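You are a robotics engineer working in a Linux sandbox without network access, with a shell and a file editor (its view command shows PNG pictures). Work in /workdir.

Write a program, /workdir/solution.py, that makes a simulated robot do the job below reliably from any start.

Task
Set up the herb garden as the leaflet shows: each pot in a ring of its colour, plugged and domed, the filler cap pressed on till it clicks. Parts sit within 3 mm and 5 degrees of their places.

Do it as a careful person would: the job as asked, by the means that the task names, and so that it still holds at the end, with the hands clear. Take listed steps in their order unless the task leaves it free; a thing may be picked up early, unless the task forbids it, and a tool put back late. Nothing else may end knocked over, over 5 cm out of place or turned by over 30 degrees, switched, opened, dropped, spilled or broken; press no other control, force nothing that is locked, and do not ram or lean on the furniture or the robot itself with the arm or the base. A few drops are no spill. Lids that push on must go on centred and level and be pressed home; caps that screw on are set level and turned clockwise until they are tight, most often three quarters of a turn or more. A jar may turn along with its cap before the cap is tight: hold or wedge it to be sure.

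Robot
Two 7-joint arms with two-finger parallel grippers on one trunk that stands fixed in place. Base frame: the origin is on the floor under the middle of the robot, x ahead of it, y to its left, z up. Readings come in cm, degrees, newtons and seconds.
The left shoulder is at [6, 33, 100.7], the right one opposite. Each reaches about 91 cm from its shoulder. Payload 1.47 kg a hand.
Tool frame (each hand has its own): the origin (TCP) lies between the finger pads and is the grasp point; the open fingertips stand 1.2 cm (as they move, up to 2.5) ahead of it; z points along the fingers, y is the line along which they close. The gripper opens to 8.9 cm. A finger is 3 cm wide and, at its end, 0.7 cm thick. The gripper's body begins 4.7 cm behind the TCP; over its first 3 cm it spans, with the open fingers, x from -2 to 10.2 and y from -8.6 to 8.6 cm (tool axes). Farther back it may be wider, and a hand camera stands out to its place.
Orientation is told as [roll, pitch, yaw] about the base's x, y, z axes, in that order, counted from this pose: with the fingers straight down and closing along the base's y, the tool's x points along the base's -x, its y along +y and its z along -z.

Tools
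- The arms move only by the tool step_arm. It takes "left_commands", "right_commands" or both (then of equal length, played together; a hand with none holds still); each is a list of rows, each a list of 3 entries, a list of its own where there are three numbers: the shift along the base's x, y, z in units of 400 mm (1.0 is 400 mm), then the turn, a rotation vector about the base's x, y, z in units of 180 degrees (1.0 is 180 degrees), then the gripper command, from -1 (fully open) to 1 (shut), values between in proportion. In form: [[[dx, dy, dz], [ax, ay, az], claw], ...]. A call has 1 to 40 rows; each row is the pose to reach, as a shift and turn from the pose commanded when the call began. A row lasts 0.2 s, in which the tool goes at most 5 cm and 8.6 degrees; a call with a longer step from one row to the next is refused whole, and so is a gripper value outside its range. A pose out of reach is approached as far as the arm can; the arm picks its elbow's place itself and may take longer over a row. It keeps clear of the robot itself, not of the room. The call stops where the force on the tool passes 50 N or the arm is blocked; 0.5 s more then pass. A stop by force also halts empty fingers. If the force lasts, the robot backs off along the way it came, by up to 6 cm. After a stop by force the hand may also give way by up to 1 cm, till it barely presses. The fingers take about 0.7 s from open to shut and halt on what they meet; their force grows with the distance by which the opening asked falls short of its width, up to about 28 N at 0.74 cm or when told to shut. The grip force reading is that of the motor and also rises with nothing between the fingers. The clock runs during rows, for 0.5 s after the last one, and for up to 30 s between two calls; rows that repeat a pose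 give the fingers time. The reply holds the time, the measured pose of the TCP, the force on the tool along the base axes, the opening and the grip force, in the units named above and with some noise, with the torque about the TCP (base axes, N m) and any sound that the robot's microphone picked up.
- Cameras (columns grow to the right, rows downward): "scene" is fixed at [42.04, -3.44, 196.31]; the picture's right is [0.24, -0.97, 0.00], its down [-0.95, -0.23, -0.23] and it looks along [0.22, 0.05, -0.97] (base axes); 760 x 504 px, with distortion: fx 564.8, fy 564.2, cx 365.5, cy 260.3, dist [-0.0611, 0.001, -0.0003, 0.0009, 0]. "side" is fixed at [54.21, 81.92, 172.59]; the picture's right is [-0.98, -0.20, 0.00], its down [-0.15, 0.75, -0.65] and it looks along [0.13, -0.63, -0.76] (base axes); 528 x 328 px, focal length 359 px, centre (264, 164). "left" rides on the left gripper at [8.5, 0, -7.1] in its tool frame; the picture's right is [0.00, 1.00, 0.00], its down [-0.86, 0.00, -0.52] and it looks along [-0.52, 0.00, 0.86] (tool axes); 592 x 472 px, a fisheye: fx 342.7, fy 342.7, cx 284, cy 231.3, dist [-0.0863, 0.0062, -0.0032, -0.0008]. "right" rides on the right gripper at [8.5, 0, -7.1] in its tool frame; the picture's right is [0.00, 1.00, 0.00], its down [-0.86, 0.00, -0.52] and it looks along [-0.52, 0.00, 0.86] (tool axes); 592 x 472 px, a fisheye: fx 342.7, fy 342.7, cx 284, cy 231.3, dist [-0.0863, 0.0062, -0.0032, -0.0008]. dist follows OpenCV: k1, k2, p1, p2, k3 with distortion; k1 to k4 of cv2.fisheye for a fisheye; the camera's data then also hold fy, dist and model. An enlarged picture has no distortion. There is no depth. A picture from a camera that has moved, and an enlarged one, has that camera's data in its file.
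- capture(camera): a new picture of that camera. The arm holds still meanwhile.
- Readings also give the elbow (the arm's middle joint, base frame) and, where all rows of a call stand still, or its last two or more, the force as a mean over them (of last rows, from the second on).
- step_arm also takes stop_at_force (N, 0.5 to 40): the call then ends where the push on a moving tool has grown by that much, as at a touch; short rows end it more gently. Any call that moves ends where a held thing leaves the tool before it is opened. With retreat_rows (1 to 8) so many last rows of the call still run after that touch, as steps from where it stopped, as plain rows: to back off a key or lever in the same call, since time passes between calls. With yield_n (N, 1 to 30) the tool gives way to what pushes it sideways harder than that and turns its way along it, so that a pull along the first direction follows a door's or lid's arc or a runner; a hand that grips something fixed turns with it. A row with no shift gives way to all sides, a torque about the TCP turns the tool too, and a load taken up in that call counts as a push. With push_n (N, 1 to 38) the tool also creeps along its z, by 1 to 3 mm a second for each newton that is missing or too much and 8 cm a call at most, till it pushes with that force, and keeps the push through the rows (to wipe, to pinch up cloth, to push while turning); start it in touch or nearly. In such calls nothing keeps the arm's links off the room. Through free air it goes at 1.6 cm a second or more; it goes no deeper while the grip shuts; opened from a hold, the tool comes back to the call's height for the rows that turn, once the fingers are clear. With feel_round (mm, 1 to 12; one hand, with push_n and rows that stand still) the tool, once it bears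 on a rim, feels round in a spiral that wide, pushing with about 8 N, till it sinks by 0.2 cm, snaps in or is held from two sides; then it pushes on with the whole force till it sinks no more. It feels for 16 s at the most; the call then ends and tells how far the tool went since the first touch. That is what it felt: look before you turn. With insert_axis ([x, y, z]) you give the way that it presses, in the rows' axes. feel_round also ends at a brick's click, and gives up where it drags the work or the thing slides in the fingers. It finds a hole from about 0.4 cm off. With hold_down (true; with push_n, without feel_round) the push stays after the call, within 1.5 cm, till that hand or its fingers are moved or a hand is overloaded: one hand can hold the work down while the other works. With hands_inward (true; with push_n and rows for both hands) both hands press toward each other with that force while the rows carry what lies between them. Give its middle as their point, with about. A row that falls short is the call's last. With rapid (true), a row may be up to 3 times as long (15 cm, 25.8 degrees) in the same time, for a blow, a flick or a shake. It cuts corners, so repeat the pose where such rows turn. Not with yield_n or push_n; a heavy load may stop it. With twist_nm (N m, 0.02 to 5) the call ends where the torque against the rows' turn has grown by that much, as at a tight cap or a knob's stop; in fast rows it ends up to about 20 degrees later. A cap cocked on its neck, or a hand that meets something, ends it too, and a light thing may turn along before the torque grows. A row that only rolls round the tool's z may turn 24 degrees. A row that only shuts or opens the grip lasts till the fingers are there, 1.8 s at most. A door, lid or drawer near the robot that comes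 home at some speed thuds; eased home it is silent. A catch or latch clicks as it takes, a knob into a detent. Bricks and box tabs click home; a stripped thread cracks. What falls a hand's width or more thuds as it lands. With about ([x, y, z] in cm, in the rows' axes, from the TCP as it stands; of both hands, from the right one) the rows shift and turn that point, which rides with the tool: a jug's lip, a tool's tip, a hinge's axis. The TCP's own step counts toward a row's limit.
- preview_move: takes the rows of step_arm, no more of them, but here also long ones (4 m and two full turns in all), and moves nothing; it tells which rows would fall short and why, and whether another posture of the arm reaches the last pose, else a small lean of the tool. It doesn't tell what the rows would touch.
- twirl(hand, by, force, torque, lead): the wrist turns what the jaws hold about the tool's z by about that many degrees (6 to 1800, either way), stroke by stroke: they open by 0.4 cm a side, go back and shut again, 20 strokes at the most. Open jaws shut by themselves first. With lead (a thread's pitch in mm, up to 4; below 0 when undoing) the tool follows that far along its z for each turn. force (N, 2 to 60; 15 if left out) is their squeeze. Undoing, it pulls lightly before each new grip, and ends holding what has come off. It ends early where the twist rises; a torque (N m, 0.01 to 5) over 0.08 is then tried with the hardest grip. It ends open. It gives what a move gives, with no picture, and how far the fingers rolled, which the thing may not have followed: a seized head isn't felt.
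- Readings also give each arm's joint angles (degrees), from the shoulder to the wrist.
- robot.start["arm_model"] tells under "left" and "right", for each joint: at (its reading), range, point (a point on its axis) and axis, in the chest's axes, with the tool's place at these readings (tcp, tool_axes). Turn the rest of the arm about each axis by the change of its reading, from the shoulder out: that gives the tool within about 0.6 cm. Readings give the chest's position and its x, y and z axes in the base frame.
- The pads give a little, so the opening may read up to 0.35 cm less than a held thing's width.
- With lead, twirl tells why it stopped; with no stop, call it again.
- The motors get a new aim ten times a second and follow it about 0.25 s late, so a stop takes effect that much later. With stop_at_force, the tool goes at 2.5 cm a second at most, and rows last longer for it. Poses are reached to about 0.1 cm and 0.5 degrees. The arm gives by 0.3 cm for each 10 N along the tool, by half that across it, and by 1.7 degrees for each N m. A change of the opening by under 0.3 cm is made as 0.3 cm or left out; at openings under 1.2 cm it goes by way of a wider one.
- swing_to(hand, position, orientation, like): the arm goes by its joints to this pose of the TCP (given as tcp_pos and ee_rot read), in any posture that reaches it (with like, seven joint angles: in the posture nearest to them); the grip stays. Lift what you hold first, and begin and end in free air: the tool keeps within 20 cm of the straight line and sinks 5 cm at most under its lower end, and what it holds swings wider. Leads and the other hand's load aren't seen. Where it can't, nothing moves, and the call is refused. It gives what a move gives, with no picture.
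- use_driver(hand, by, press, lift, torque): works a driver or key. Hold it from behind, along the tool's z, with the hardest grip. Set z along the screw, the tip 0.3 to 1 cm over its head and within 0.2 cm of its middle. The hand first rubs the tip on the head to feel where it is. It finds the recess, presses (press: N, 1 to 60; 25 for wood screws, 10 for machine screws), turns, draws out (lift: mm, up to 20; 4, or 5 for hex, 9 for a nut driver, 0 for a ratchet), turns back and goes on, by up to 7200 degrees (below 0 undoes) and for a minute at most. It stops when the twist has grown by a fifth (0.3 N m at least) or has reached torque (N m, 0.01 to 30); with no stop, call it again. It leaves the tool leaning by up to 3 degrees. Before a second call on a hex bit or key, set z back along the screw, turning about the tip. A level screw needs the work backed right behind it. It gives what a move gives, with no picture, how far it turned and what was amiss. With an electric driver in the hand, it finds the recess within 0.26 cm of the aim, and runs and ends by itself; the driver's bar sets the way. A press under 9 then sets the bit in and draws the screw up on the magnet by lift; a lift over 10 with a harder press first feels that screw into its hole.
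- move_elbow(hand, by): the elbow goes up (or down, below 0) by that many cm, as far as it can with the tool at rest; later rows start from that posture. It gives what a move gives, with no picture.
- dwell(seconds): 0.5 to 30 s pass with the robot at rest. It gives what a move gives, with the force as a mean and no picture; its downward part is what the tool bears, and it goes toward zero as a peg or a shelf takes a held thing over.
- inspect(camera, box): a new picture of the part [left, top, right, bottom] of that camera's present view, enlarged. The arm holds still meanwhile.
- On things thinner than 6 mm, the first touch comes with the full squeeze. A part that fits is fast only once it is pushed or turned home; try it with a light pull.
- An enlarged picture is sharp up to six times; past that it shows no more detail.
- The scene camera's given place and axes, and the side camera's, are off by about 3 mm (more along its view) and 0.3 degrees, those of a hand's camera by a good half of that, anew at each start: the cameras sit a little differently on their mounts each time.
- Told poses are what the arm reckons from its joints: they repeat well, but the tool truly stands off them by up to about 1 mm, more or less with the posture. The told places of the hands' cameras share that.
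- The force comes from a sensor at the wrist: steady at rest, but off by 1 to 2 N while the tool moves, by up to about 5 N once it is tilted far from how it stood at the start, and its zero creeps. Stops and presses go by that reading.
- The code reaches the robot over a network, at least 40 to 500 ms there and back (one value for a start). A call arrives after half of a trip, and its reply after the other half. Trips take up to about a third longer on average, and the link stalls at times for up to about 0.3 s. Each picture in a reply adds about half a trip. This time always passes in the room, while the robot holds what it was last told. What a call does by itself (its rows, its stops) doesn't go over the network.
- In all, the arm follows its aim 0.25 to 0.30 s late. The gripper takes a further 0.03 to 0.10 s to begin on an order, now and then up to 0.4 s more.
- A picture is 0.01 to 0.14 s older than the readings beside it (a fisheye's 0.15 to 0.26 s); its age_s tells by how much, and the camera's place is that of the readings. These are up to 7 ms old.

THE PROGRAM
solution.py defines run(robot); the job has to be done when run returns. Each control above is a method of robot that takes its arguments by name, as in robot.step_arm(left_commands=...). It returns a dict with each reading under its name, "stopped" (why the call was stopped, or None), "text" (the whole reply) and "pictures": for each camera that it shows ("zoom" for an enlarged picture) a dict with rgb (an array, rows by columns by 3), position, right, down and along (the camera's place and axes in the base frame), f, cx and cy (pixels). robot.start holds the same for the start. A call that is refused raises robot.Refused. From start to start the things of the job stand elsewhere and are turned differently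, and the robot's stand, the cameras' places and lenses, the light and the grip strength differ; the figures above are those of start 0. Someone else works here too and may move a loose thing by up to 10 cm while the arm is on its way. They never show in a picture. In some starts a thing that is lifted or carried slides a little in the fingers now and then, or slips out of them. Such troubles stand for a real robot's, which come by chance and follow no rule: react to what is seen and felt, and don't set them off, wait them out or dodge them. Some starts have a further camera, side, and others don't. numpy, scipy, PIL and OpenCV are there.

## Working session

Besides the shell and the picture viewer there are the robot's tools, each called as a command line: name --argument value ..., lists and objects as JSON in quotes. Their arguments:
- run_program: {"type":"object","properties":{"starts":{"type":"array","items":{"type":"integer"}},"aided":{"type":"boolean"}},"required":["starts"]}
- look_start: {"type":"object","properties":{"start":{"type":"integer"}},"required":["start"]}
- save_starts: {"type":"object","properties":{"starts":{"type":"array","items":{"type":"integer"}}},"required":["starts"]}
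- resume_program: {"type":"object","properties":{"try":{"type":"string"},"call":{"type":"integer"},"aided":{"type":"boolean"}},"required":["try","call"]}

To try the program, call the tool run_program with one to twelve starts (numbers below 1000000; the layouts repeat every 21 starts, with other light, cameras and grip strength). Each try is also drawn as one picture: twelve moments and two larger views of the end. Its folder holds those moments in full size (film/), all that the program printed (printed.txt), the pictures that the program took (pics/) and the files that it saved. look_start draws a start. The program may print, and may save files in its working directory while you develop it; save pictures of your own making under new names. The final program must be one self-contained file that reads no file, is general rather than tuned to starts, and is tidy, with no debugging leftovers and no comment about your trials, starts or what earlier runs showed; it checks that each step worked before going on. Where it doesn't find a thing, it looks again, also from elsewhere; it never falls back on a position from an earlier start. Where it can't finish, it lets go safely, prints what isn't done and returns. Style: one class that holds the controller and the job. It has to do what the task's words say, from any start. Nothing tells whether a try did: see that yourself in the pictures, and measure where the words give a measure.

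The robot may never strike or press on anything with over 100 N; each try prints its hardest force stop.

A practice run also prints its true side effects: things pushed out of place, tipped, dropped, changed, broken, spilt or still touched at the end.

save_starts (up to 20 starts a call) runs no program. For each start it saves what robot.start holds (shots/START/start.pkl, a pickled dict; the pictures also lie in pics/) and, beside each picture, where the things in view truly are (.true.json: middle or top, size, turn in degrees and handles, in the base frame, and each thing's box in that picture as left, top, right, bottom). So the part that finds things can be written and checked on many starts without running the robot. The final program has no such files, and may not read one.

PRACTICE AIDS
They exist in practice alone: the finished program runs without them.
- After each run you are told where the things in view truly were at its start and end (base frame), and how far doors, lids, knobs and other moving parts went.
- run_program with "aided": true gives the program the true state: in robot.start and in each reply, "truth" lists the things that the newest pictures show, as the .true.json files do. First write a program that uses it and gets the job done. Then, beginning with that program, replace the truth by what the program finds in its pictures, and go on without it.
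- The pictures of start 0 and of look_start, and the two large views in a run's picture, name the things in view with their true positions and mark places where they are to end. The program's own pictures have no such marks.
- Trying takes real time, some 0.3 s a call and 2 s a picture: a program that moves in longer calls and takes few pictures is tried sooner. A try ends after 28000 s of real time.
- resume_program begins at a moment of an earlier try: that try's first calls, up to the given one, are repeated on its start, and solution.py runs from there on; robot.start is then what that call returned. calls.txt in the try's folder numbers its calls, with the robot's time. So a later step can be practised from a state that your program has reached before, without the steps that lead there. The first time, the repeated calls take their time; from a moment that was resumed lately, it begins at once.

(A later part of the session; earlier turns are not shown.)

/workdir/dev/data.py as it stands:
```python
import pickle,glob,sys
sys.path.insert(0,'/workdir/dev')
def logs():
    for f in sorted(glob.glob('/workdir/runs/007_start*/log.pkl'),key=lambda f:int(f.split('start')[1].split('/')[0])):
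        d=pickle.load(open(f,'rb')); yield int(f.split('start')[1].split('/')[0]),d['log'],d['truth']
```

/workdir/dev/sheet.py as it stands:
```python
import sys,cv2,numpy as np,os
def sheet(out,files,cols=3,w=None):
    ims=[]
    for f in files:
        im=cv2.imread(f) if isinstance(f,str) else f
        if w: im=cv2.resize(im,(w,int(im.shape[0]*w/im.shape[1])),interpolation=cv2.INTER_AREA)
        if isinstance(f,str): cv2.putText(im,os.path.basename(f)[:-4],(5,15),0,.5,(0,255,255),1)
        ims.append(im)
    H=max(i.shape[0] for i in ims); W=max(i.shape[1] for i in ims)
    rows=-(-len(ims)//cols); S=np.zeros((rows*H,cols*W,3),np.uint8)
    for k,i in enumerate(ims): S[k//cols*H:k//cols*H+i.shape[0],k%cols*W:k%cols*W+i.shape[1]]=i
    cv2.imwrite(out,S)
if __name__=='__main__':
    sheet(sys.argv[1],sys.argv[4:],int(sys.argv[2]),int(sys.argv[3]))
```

View /workdir/v/a.png

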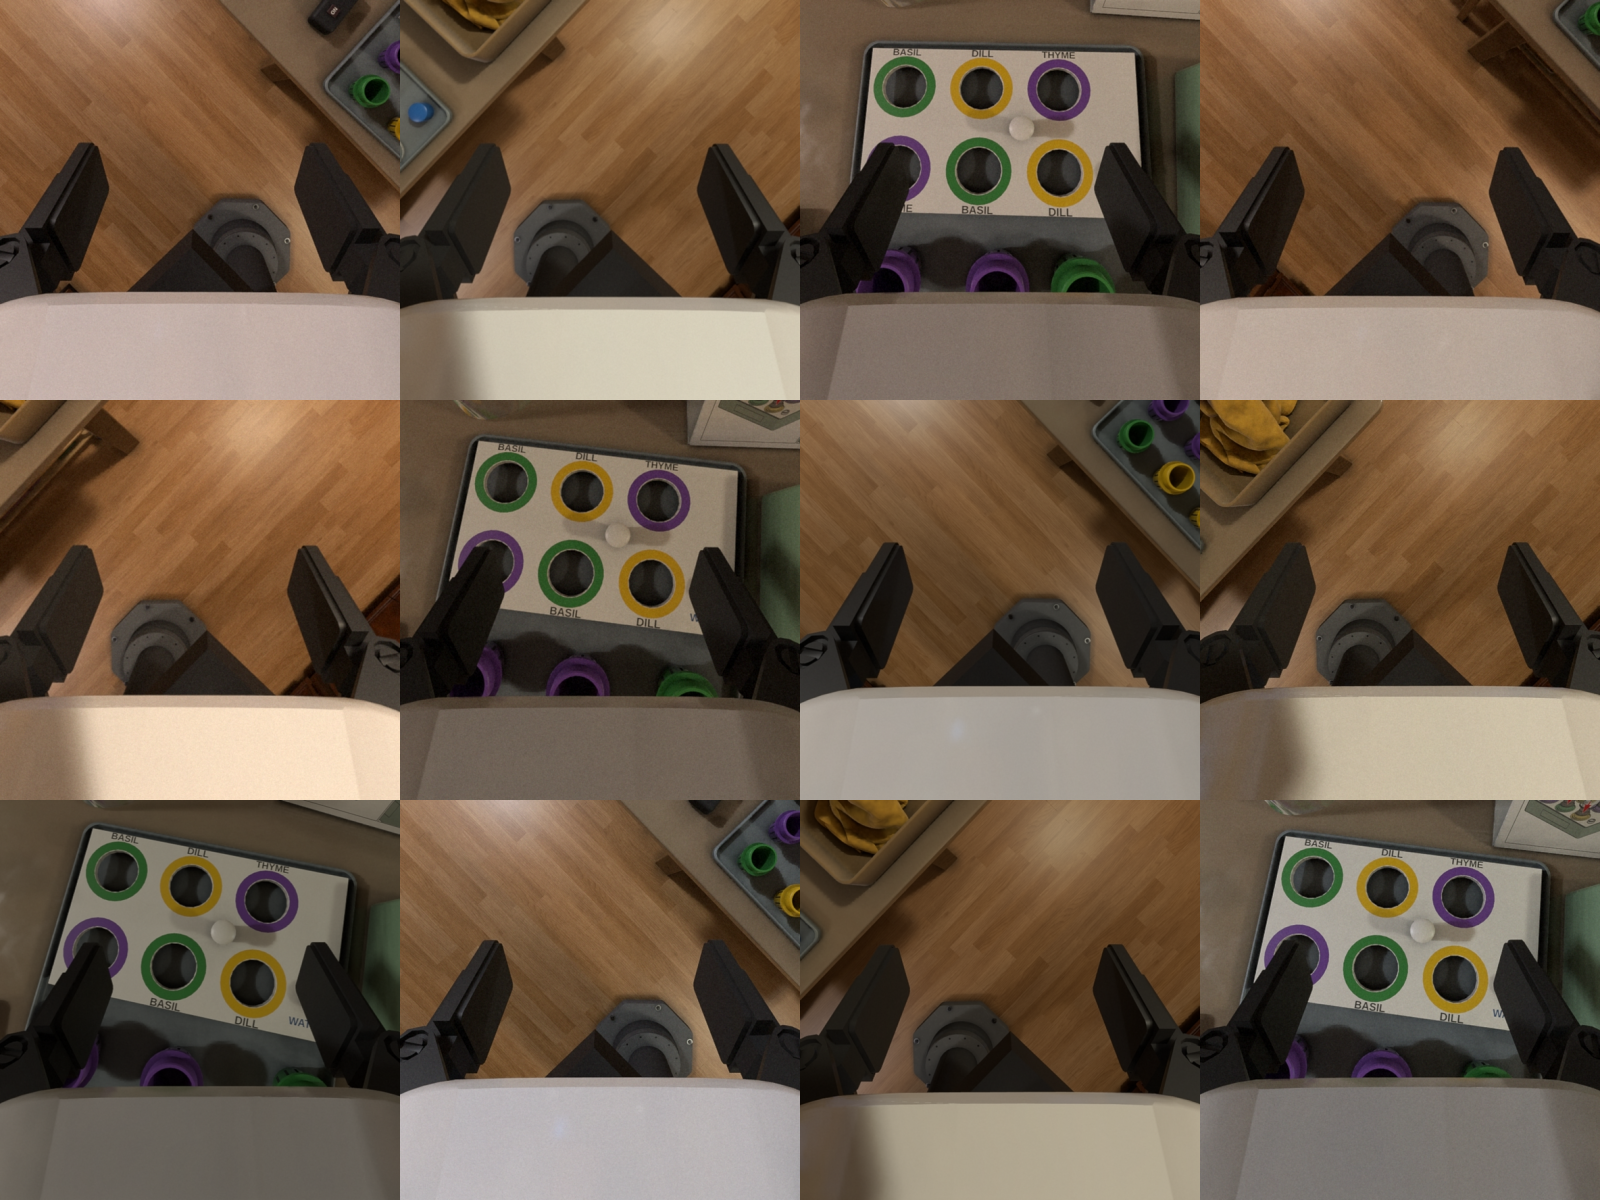

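```bash
cd /workdir; cat > dev/vis.py <<'EOF'
import cv2
import numpy as np
from scipy.spatial.transform import Rotation

UP = np.array([0.0, 0.0, 1.0])


def turn(vector):
    """Rotation matrix of a rotation vector in degrees."""
    return Rotation.from_rotvec(vector, degrees=True).as_matrix()


def circle(radius, height, at=(0.0, 0.0), count=48):
    a = np.arange(count) * 2 * np.pi / count
    return np.c_[at[0] + radius * np.cos(a), at[1] + radius * np.sin(a), np.full(count, height)]


def lathe(*profile):
    """Points of a convex body of revolution, from (radius, height) pairs."""
    return np.vstack([circle(r, h) for r, h in profile])


def corners(xs, ys, zs):
    return np.array([[x, y, z] for x in xs for y in ys for z in zs], float)


def project(pic, points):
    """Pixels of points given in the base frame."""
    d = np.asarray(points, float) - pic["position"]
    x, y, z = d @ pic["right"], d @ pic["down"], d @ pic["along"]
    k = pic.get("dist")
    if k is not None and pic["model"] == "fisheye":
        r = np.hypot(x, y) + 1e-9
        t = np.minimum(np.arctan2(r, z), 1.45)
        s = t * (1 + k[0] * t**2 + k[1] * t**4 + k[2] * t**6 + k[3] * t**8) / r
        u, v = x * s, y * s
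    else:
        u, v = x / np.maximum(z, 0.1), y / np.maximum(z, 0.1)
        if k is not None:
            q = np.minimum(u * u + v * v, 2.0)
            s = 1 + k[0] * q + k[1] * q**2 + k[4] * q**3
            u, v = (u * s + 2 * k[2] * u * v + k[3] * (q + 2 * u * u),
                    v * s + 2 * k[3] * u * v + k[2] * (q + 2 * v * v))
    return np.stack([pic["f"] * u + pic["cx"], pic.get("fy", pic["f"]) * v + pic["cy"]], -1)


def sample(image, pixels):
    pixels = pixels.astype(np.float32)
    return cv2.remap(image, pixels[..., 0], pixels[..., 1], cv2.INTER_LINEAR)


def contour(pic, shape, place, axes):
    """Points of a shape (in its own frame) that show as lines, their normals in the picture, and their kinds."""
    points, normals, kinds = [], [], []
    hulls = []
    for body in shape.get("bodies", ()):
        pixels = project(pic, place + body @ axes.T)
        order = cv2.convexHull(pixels.astype(np.float32), returnPoints=False)[:, 0]
        hulls.append((body[order], pixels[order]))
    for i, (ring, pixels) in enumerate(hulls):
        sides = np.roll(pixels, -1, 0) - pixels
        length = np.linalg.norm(sides, axis=1) + 1e-9
        ends = np.cumsum(length)
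        count = shape.get("count", 60)
        at = (np.arange(count) + 0.5) * ends[-1] / count
        j = np.searchsorted(ends, at)
        share = ((at - ends[j]) / length[j] + 1)[:, None]
        own = ring[j] * (1 - share) + np.roll(ring, -1, 0)[j] * share
        seen = project(pic, place + own @ axes.T)
        free = np.ones(count, bool)
        for other, (_, cover) in enumerate(hulls):
            if other != i:
                edge = np.roll(cover, -1, 0) - cover
                free &= ((seen[:, None] - cover) * edge[:, ::-1] * [1, -1]).sum(2).max(1) > 0
        points.append(own[free])
        normals.append((sides[j, ::-1] * [1, -1] / length[j, None])[free])
        kinds += [shape.get("outline", "edge")] * free.sum()
    for loop, kind in shape.get("marks", ()):
        pixels = project(pic, place + loop @ axes.T)
        along = np.roll(pixels, -1, 0) - np.roll(pixels, 1, 0)
        normal = along[:, ::-1] * [1, -1] / (np.linalg.norm(along, axis=1)[:, None] + 1e-9)
        points.append(loop)
        normals.append(normal * np.sign((normal * (pixels - pixels.mean(0))).sum()))
        kinds += [kind] * len(loop)
    return np.vstack(points), np.vstack(normals), np.array(kinds)


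def find_lines(pic, pixels, normals, kinds, scale, reach):
    """How far (cm) along each normal the picture shows the wanted kind of line, and how clearly."""
    step = max(0.6, scale * 0.012)
    span = max(1, round(max(1.0, scale * 0.03) / step))
    half = int(reach * scale / step) + 2 * span + 2
    offsets = np.arange(-half, half + 1) * step
    tangents = normals[:, ::-1] * [1, -1]
    path = pixels[:, None] + offsets[:, None] * normals[:, None]
    colour = sum(sample(pic["soft"], path + s * max(1.0, 0.05 * scale) * tangents[:, None]) for s in (-1, 0, 1)) / 3
    grey = colour.mean(2)
    level = grey.mean(1, keepdims=True) + 25
    ahead = lambda a, n=1: np.roll(a, -n * span, 1)
    behind = lambda a, n=1: np.roll(a, n * span, 1)
    tint = colour - 0.65 * grey[..., None]
    chroma = np.linalg.norm(colour - grey[..., None], axis=2)
    green = colour[..., 1] - colour[..., 0]
    response = {
        "edge": np.linalg.norm(ahead(tint) - behind(tint), axis=2),
        "dark": 0.6 * (ahead(grey) - behind(grey)),
        "tinted": behind(chroma) - ahead(chroma),
        "green": behind(green) - ahead(green),
        "bright": grey - np.maximum(ahead(grey, 2), behind(grey, 2)),
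    }
    strength = np.zeros_like(grey)
    for kind, value in response.items():
        strength[kinds == kind] = (value / level)[kinds == kind]
    near = np.abs(offsets) <= reach * scale + step
    near[:2 * span + 1] = near[-2 * span - 1:] = False
    peak = (strength >= np.roll(strength, 1, 1)) & (strength > np.roll(strength, -1, 1)) & near
    best = (np.maximum(strength, 0) * peak * np.exp(-0.6 * (offsets / (reach * scale + step))**2)).argmax(1)
    row = np.arange(len(best))
    a, b, c = (strength[row, np.clip(best + i, 0, len(offsets) - 1)] for i in (-1, 0, 1))
    fine = np.clip(0.5 * (a - c) / np.minimum(a - 2 * b + c, -1e-9), -0.5, 0.5)
    return (offsets[best] + fine * step) / scale, np.maximum(b, 0) * peak[row, best]


def fit(pic, shape, place, axes, freedom, reaches=(0.5, 0.3, 0.15, 0.1)):
    """Fit a shape to the lines of a picture.

    Each row of freedom is a shift (cm) and a turn (degrees) by which the pose may well be off.
    Gives the place, the axes and the share of the shape's visible lines that were found."""
    freedom = np.asarray(freedom, float)
    state = np.zeros(len(freedom))

    def pose(s):
        change = s @ freedom
        return place + change[:3], turn(change[3:]) @ axes

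    def pixels_of(own, s):
        p, r = pose(s)
        return project(pic, p + own @ r.T)

    match = 0.0
    for reach in reaches:
        own, normals, kinds = contour(pic, shape, *pose(state))
        pixels = pixels_of(own, state)
        visible = sample(pic["clear"], pixels[None])[0] > 0.99
        if visible.sum() < max(10, 0.15 * len(visible)):
            return place, axes, 0.0
        own, normals, kinds, pixels = own[visible], normals[visible], kinds[visible], pixels[visible]
        centre = pose(state)[0] + pose(state)[1] @ own.mean(0)
        scale = np.linalg.norm(project(pic, centre + 0.1 * pic["right"]) - project(pic, centre)) * 10
        offset, strength = find_lines(pic, pixels, normals, kinds, scale, reach)
        trust = np.clip((strength - 0.015) / 0.05, 0, 1)
        slopes = np.stack([((pixels_of(own, state + 0.01 * e) - pixels) * normals).sum(1) * 100 / scale
                           for e in np.eye(len(state))], 1)
        noise = max(0.025, 0.4 / scale)
        change = np.zeros(len(state))
        for width in np.geomspace(reach, max(noise, reach / 4), 5):
            weight = trust / (1 + ((offset - slopes @ change) / width)**2)**2 / (4 * noise)**2
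            change = np.linalg.solve(slopes.T * weight @ slopes + np.eye(len(state)), slopes.T * weight @ offset - state)
        state = state + change
        match = float(np.mean(trust * (np.abs(offset - slopes @ change) < 2.2 * noise)))
    return *pose(state), match
EOF
cat > dev/dbg.py <<'EOF'
import sys; sys.path.insert(0,'/workdir/dev')
import numpy as np, cv2
from vis import *
from sheet import sheet
from data import logs
R0=np.diag([-1.,1,-1])
def toolpose(st,h): return np.array(st[h+'_tcp_pos']),Rotation.from_euler('xyz',st[h+'_ee_rot'],degrees=True).as_matrix()@R0
def prep(p,delta=None):
    p=dict(p); p['soft']=cv2.GaussianBlur(p['rgb'].astype(np.float32),(0,0),0.8)
    p['clear']=np.zeros(p['rgb'].shape[:2],np.float32); p['clear'][4:-4,4:-4]=1
    if delta is not None: p['position']=p['position']+delta@np.array([p['right'],p['down'],p['along']])
    return p
def draw(pic,shape,p,R,im=None,k=2,col=(0,0,255)):
    if im is None: im=cv2.resize(np.clip(pic['rgb'][...,::-1]*1.3,0,255).astype(np.uint8),None,fx=k,fy=k,interpolation=cv2.INTER_CUBIC)
    own,n,_=contour(pic,shape,p,R)
    for u,v in (project(pic,p+own@R.T)+.5)*k-.5: cv2.circle(im,(int(u*8),int(v*8)),8,col,-1,cv2.LINE_AA,3)
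    return im
def crop(im,pic,c,half,k=2,size=400):
    u,v=project(pic,c)*k; s=np.linalg.norm(project(pic,c+pic['right'])-project(pic,c))*k*half
    M=np.array([[size/2/s,0,size/2-u*size/2/s],[0,size/2/s,size/2-v*size/2/s]])
    return cv2.warpAffine(im,M,(size,size),flags=cv2.INTER_AREA)
def free(*s): return np.diag(s)[np.array(s)>0]
EOF
cat > dev/t1.py <<'EOF'
from dbg import *
from scipy.optimize import minimize
def fingers(w,tip=1.15,hw=1.5,th=0.7):
    B=[]
    for s in(-1,1):
        pad=[[x,s*(w/2+y),z] for y in(0,th) for x,z in [(sx*(hw-0.3+0.3*np.sin(a)),tip-0.3+0.3*np.cos(a)) for sx in(-1,1) for a in np.linspace(0,np.pi/2,4)]+[(-hw,tip-3.9),(hw,tip-3.9)]]
        B.append(np.array(pad))
    return dict(bodies=B,outline='dark',count=120)
ims=[]
for s,log,T in logs():
    for e in log:
        if e['tag']!='fingers': continue
        pic=prep(e['pic']); p,R=toolpose(e['state'],e['cam']); sh=fingers(e['state'][e['cam']+'_width'])
        v=project(pic,p+R@[0,4.4,-1.2])[1]; pic['clear'][int(v):]=0
        p2,R2,m=fit(pic,sh,p,R,free(.5,.5,.5,0,0,0),(0.7,0.5,.3,.15,.1))
        print(s,e['cam'],np.round(np.array([pic['right'],pic['down'],pic['along']])@(p-p2),3),round(m,2))
        if len(ims)<2: im=draw(pic,sh,p2,R2); ims+=[crop(im,pic,p+R@[0,y,0],2.3,size=420) for y in(-4.5,4.5)]
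sheet('v/a.png',ims,4)
EOF
python3 dev/t1.py
```

```text
7 left [-0.079  0.064  0.105] 0.74
7 right [-0.01   0.035  0.261] 0.79
7 left [-0.06   0.078  0.163] 0.82
8 left [0.092 0.103 0.186] 0.86
8 right [0.229 0.07  0.199] 0.78
8 left [ 0.118 -0.003  0.155] 0.62
9 left [0.078 0.088 0.511] 0.88
9 right [ 0.002  0.066 -0.336] 0.72
9 left [0.098 0.072 0.508] 0.72
10 left [ 0.189 -0.053  0.045] 0.73
10 right [0.21  0.115 0.134] 0.76
10 left [ 0.202 -0.094  0.018] 0.64
14 left [-0.129  0.083 -0.062] 0.7
14 right [-0.061  0.134 -0.009] 0.81
14 left [-0.104  0.054 -0.08 ] 0.62
15 left [ 0.118  0.145 -0.005] 0.75
15 right [ 0.165 -0.018  0.006] 0.74
15 left [0.129 0.118 0.037] 0.68
17 left [ 0.068  0.224 -0.234] 0.77
17 right [0.162 0.135 0.036] 0.63
17 left [ 0.039  0.162 -0.266] 0.62
18 left [ 0.1    0.085 -0.065] 0.75
18 right [-0.29   0.105  0.189] 0.8
18 left [ 0.136  0.059 -0.04 ] 0.66
```

View /workdir/v/a.png

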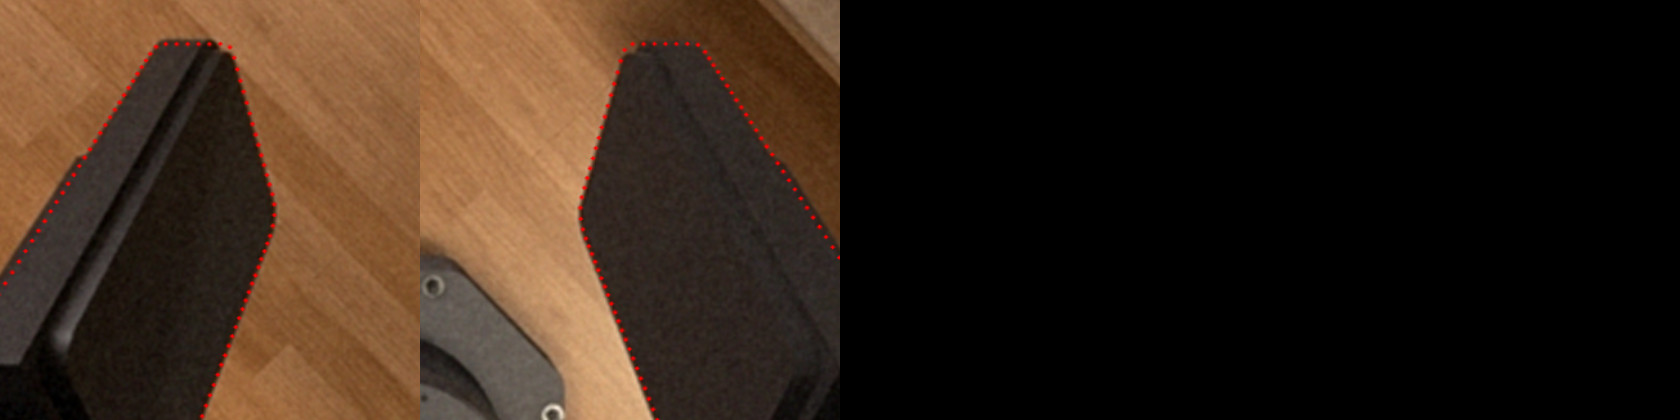

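```bash
cd /workdir; cat >> dev/dbg.py <<'EOF'
from scipy.optimize import least_squares
from scipy.spatial import cKDTree
def refine(make,g0,obs,rounds=3,reach=0.2,gs=0.3):
    """obs: list of [pic,p,R,freedom,extra]; geometry g shared"""
    g=np.array(g0,float)
    for it in range(rounds):
        A=np.eye(len(g))/gs**2; B=-(g-np.array(g0))/gs**2; ms=[];rr=[]
        for o in obs:
            pic,p,R,fr,ex=o; sh=make(g,ex)
            p2,R2,m=fit(pic,sh,p,R,fr); ms.append(m); o.append((p2,R2)); o[5:]=[(p2,R2)]; o.pop(); res=(p2,R2)
            own,n,k=contour(pic,sh,p2,R2); px=project(pic,p2+own@R2.T); vis=sample(pic['clear'],px[None])[0]>.99
            own,n,k,px=own[vis],n[vis],k[vis],px[vis]
            c=p2+R2@own.mean(0); sc=np.linalg.norm(project(pic,c+.1*pic['right'])-project(pic,c))*10
            off,st=find_lines(pic,px,n,k,sc,reach if it<rounds-2 else reach/2)
            J=[]
            for i in range(len(g)):
                g2=g.copy(); g2[i]+=.02; s2=make(g2,ex); s2['count']=600
                o2,n2,_=contour(pic,s2,p2,R2); q=project(pic,p2+o2@R2.T); _,j=cKDTree(q).query(px)
                J.append(np.clip(((q[j]-px)*n2[j]).sum(1)/sc/.02,-3,3))
            s2=make(g,ex); s2['count']=600; o2,n2,_=contour(pic,s2,p2,R2); q=project(pic,p2+o2@R2.T); _,j=cKDTree(q).query(px)
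            J=np.array(J).T-(((q[j]-px)*n2[j]).sum(1)/sc/.02)[:,None]
            Jp=np.stack([((project(pic,p2+.01*f[:3]+own@(turn(.01*f[3:])@R2).T)-px)*n).sum(1)*100/sc for f in fr],1)
            w=np.clip((st-.015)/.05,0,1)/(1+(off/(.1 if it<rounds-2 else .04))**2)**2/.05**2
            Hpp=Jp.T*w@Jp+np.eye(len(fr)); Hgp=J.T*w@Jp
            A+=J.T*w@J-Hgp@np.linalg.solve(Hpp,Hgp.T); B+=J.T*w@off-Hgp@np.linalg.solve(Hpp,Jp.T*w@off)
        g=g+np.linalg.solve(A,B); print(np.round(g,3),'match',round(np.mean(ms),3))
    return g
def rectloop(x0,x1,y0,y1,z,step=1.0):
    P=[(x0,y0),(x1,y0),(x1,y1),(x0,y1),(x0,y0)]; out=[]
    for a,b in zip(P,P[1:]):
        a,b=np.array(a),np.array(b); n=int(round(np.linalg.norm(b-a)/step)); out+=[[*(a+(b-a)*(i+.5)/n),z] for i in range(n)]
    return np.array(out)
EOF
cat > dev/t2.py <<'EOF'
from dbg import *
def fingers(g,w):
    t1,h1,t2,h2,th,rc,y1=g
    B=[]
    for s in(-1,1):
        pts=[]
        for y,tip,hw in((0,t1,h1),(y1,t2,h2),(th,t2,h2)):
            pts+=[[x,s*(w/2+y),z] for x,z in [(sx*(hw-rc+rc*np.sin(a)),tip-rc+rc*np.cos(a)) for sx in(-1,1) for a in np.linspace(0,np.pi/2,4)]+[(-hw,tip-3.9),(hw,tip-3.9)]]
        B.append(np.array(pts))
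    return dict(bodies=B,outline='dark',count=120)
def deck(g,ex=None):
    u0,du,v,r=g[:4]
    return dict(marks=[(circle(r,0,(i*v,-(u0+j*du)),96),'tinted') for i in(-1,1) for j in(0,1,2)],bodies=[corners((-7.75,7.75),(-13,13),(0,-g[4]))],count=100)
if __name__=='__main__':
    obs=[];dk=[]
    for s,log,T in logs():
        for e in log:
            if e['tag']=='fingers':
                pic=prep(e['pic']); p,R=toolpose(e['state'],e['cam'])
                v=project(pic,p+R@[0,4.4,-.9])[1]; pic['clear'][int(v):]=0
                obs.append([pic,p,R,free(.3,.3,.3,0,0,0),e['state'][e['cam']+'_width']])
            if e['tag']=='deck' and 'dist' not in e['pic']:
                t=T[1]; dk.append([prep(e['pic']),np.array([*t['centre'][:2],78.2]),turn([0,0,t['yaw']+90]),free(.4,.4,.4,.3,.3,.5),s])
    g=refine(fingers,[1.1,1.45,1.2,1.55,.7,.3,.2],obs,5,gs=.1)
    gd=refine(deck,[-9.4,7.5,3.9,3,.5],dk,4)
    for s,log,T in logs():
        e=[e for e in log if e['tag']=='fingers'][0]
        pic=prep(e['pic']); p,R=toolpose(e['state'],e['cam']); v=project(pic,p+R@[0,4.4,-.9])[1]; pic['clear'][int(v):]=0
        p2,R2,m=fit(pic,fingers(g,e['state']['left_width']),p,R,free(.5,.5,.5,0,0,0),(0.7,0.5,.3,.15,.1))
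        d=np.array([pic['right'],pic['down'],pic['along']])@(p-p2)
        for e in log:
            if e['tag']=='deck':
                t=T[1]; c=np.array([*t['centre'][:2],78.2]); Rt=turn([0,0,t['yaw']+90])
                a=fit(prep(e['pic']),deck(gd),c,Rt,free(.5,.5,.5,1,1,1)); b=fit(prep(e['pic'],d),deck(gd),c,Rt,free(.5,.5,.5,1,1,1))
                print(s,np.round(d,2),round(m,2),'raw',np.round(a[0]-c,2),'cal',np.round(b[0]-c,2),np.round(Rotation.from_matrix(b[1]@Rt.T).as_rotvec(degrees=True),2),round(b[2],2))
EOF
python3 dev/t2.py
```

```text
[1.105 1.454 1.223 1.562 0.737 0.321 0.236] match 0.74
[1.114 1.454 1.238 1.557 0.748 0.323 0.242] match 0.762
[1.118 1.451 1.241 1.557 0.753 0.318 0.242] match 0.781
[1.117 1.448 1.229 1.563 0.735 0.305 0.234] match 0.792
[1.121 1.446 1.229 1.565 0.726 0.298 0.233] match 0.758
[-9.481  7.511  3.906  3.003  0.486] match 0.804
[-9.496  7.512  3.907  3.003  0.506] match 0.839
[-9.497  7.514  3.909  3.006  0.522] match 0.838
[-9.497  7.514  3.909  3.007  0.53 ] match 0.832
7 [-0.08 -0.01  0.03] 0.77 raw [ 0.02 -0.   -0.06] cal [ 0.03  0.08 -0.08] [-0.57  0.23 -0.52] 0.69
7 [-0.08 -0.01  0.03] 0.77 raw [-0.02 -0.04 -0.08] cal [-0.01  0.03 -0.1 ] [-0.63  0.18 -0.46] 0.88
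8 [0.08 0.01 0.11] 0.82 raw [ 0.01  0.23 -0.01] cal [ 0.02  0.15 -0.11] [-0.74 -0.25  0.1 ] 0.53
8 [0.08 0.01 0.11] 0.82 raw [-0.02  0.24  0.04] cal [-0.01  0.16 -0.07] [-0.51  0.2   0.13] 0.76
9 [ 0.07 -0.    0.44] 0.87 raw [-0.1   0.17  0.33] cal [-0.02  0.11 -0.1 ] [-0.16 -0.11  0.07] 0.41
9 [ 0.07 -0.    0.44] 0.87 raw [-0.12  0.15  0.32] cal [-0.04  0.08 -0.11] [-0.28  0.08  0.09] 0.41
10 [ 0.19 -0.13 -0.02] 0.8 raw [-0.15  0.21 -0.18] cal [-0.01  0.04 -0.14] [-0.74 -0.27 -0.13] 0.64
10 [ 0.19 -0.13 -0.02] 0.8 raw [-0.19  0.2  -0.14] cal [-0.04  0.03 -0.1 ] [-0.54  0.27 -0.17] 0.8
14 [-0.14 -0.01 -0.13] 0.73 raw [ 0.1  -0.01 -0.21] cal [ 0.06  0.12 -0.08] [-0.56 -0.43  0.22] 0.84
14 [-0.14 -0.01 -0.13] 0.73 raw [ 0.08 -0.04 -0.21] cal [ 0.04  0.09 -0.07] [-0.33 -0.11  0.22] 0.94
15 [ 0.12  0.07 -0.08] 0.77 raw [ 0.16  0.32 -0.05] cal [0.09 0.2  0.01] [-0.39  0.19 -0.07] 0.8
15 [ 0.12  0.07 -0.08] 0.77 raw [ 0.12  0.26 -0.06] cal [0.05 0.14 0.  ] [-0.14  0.04 -0.1 ] 0.92
17 [ 0.06  0.13 -0.31] 0.74 raw [ 0.13  0.07 -0.44] cal [-0.04 -0.02 -0.16] [-0.24  0.01  0.16] 0.93
17 [ 0.06  0.13 -0.31] 0.74 raw [ 0.1   0.02 -0.45] cal [-0.06 -0.07 -0.16] [-0.1   0.17  0.17] 0.93
18 [ 0.1   0.01 -0.14] 0.79 raw [ 0.07  0.19 -0.14] cal [ 0.06  0.08 -0.01] [-0.11  0.14 -0.05] 0.94
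18 [ 0.1   0.01 -0.14] 0.79 raw [ 0.04  0.14 -0.14] cal [ 0.03  0.04 -0.  ] [-0.07  0.26 -0.07] 0.94
```

```bash
cd /workdir && ls -la . dev
```

```text
.:
total 44
drwxr-xr-x  8 agent agent 4096 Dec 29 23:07 .
drwxr-xr-x 22 root  root  4096 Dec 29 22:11 ..
drwxr-xr-x  2 agent agent 4096 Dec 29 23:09 dev
drwxr-xr-x  2 agent agent 4096 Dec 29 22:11 pics
drwxr-xr-x 14 agent agent 4096 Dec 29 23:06 runs
drwxr-xr-x 38 agent agent 4096 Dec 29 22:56 shots
-rw-r--r--  1 agent agent 5752 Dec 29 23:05 solution.py
drwxr-xr-x  3 agent agent 4096 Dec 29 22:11 start0
drwxr-xr-x  2 agent agent 4096 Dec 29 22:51 v

dev:
total 52
drwxr-xr-x 2 agent agent 4096 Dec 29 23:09 .
drwxr-xr-x 8 agent agent 4096 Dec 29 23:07 ..
-rw-r--r-- 1 agent agent 2546 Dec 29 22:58 base.py
-rw-r--r-- 1 agent agent  291 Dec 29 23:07 data.py
-rw-r--r-- 1 agent agent 3326 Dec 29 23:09 dbg.py
-rw-r--r-- 1 agent agent 1534 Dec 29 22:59 g1.py
-rw-r--r-- 1 agent agent 1435 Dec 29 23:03 g2.py
-rw-r--r-- 1 agent agent 2057 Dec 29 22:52 kin.py
-rw-r--r-- 1 agent agent  715 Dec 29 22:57 sheet.py
-rw-r--r-- 1 agent agent  966 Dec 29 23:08 t1.py
-rw-r--r-- 1 agent agent 2119 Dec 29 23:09 t2.py
-rw-r--r-- 1 agent agent 7509 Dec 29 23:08 vis.py
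```

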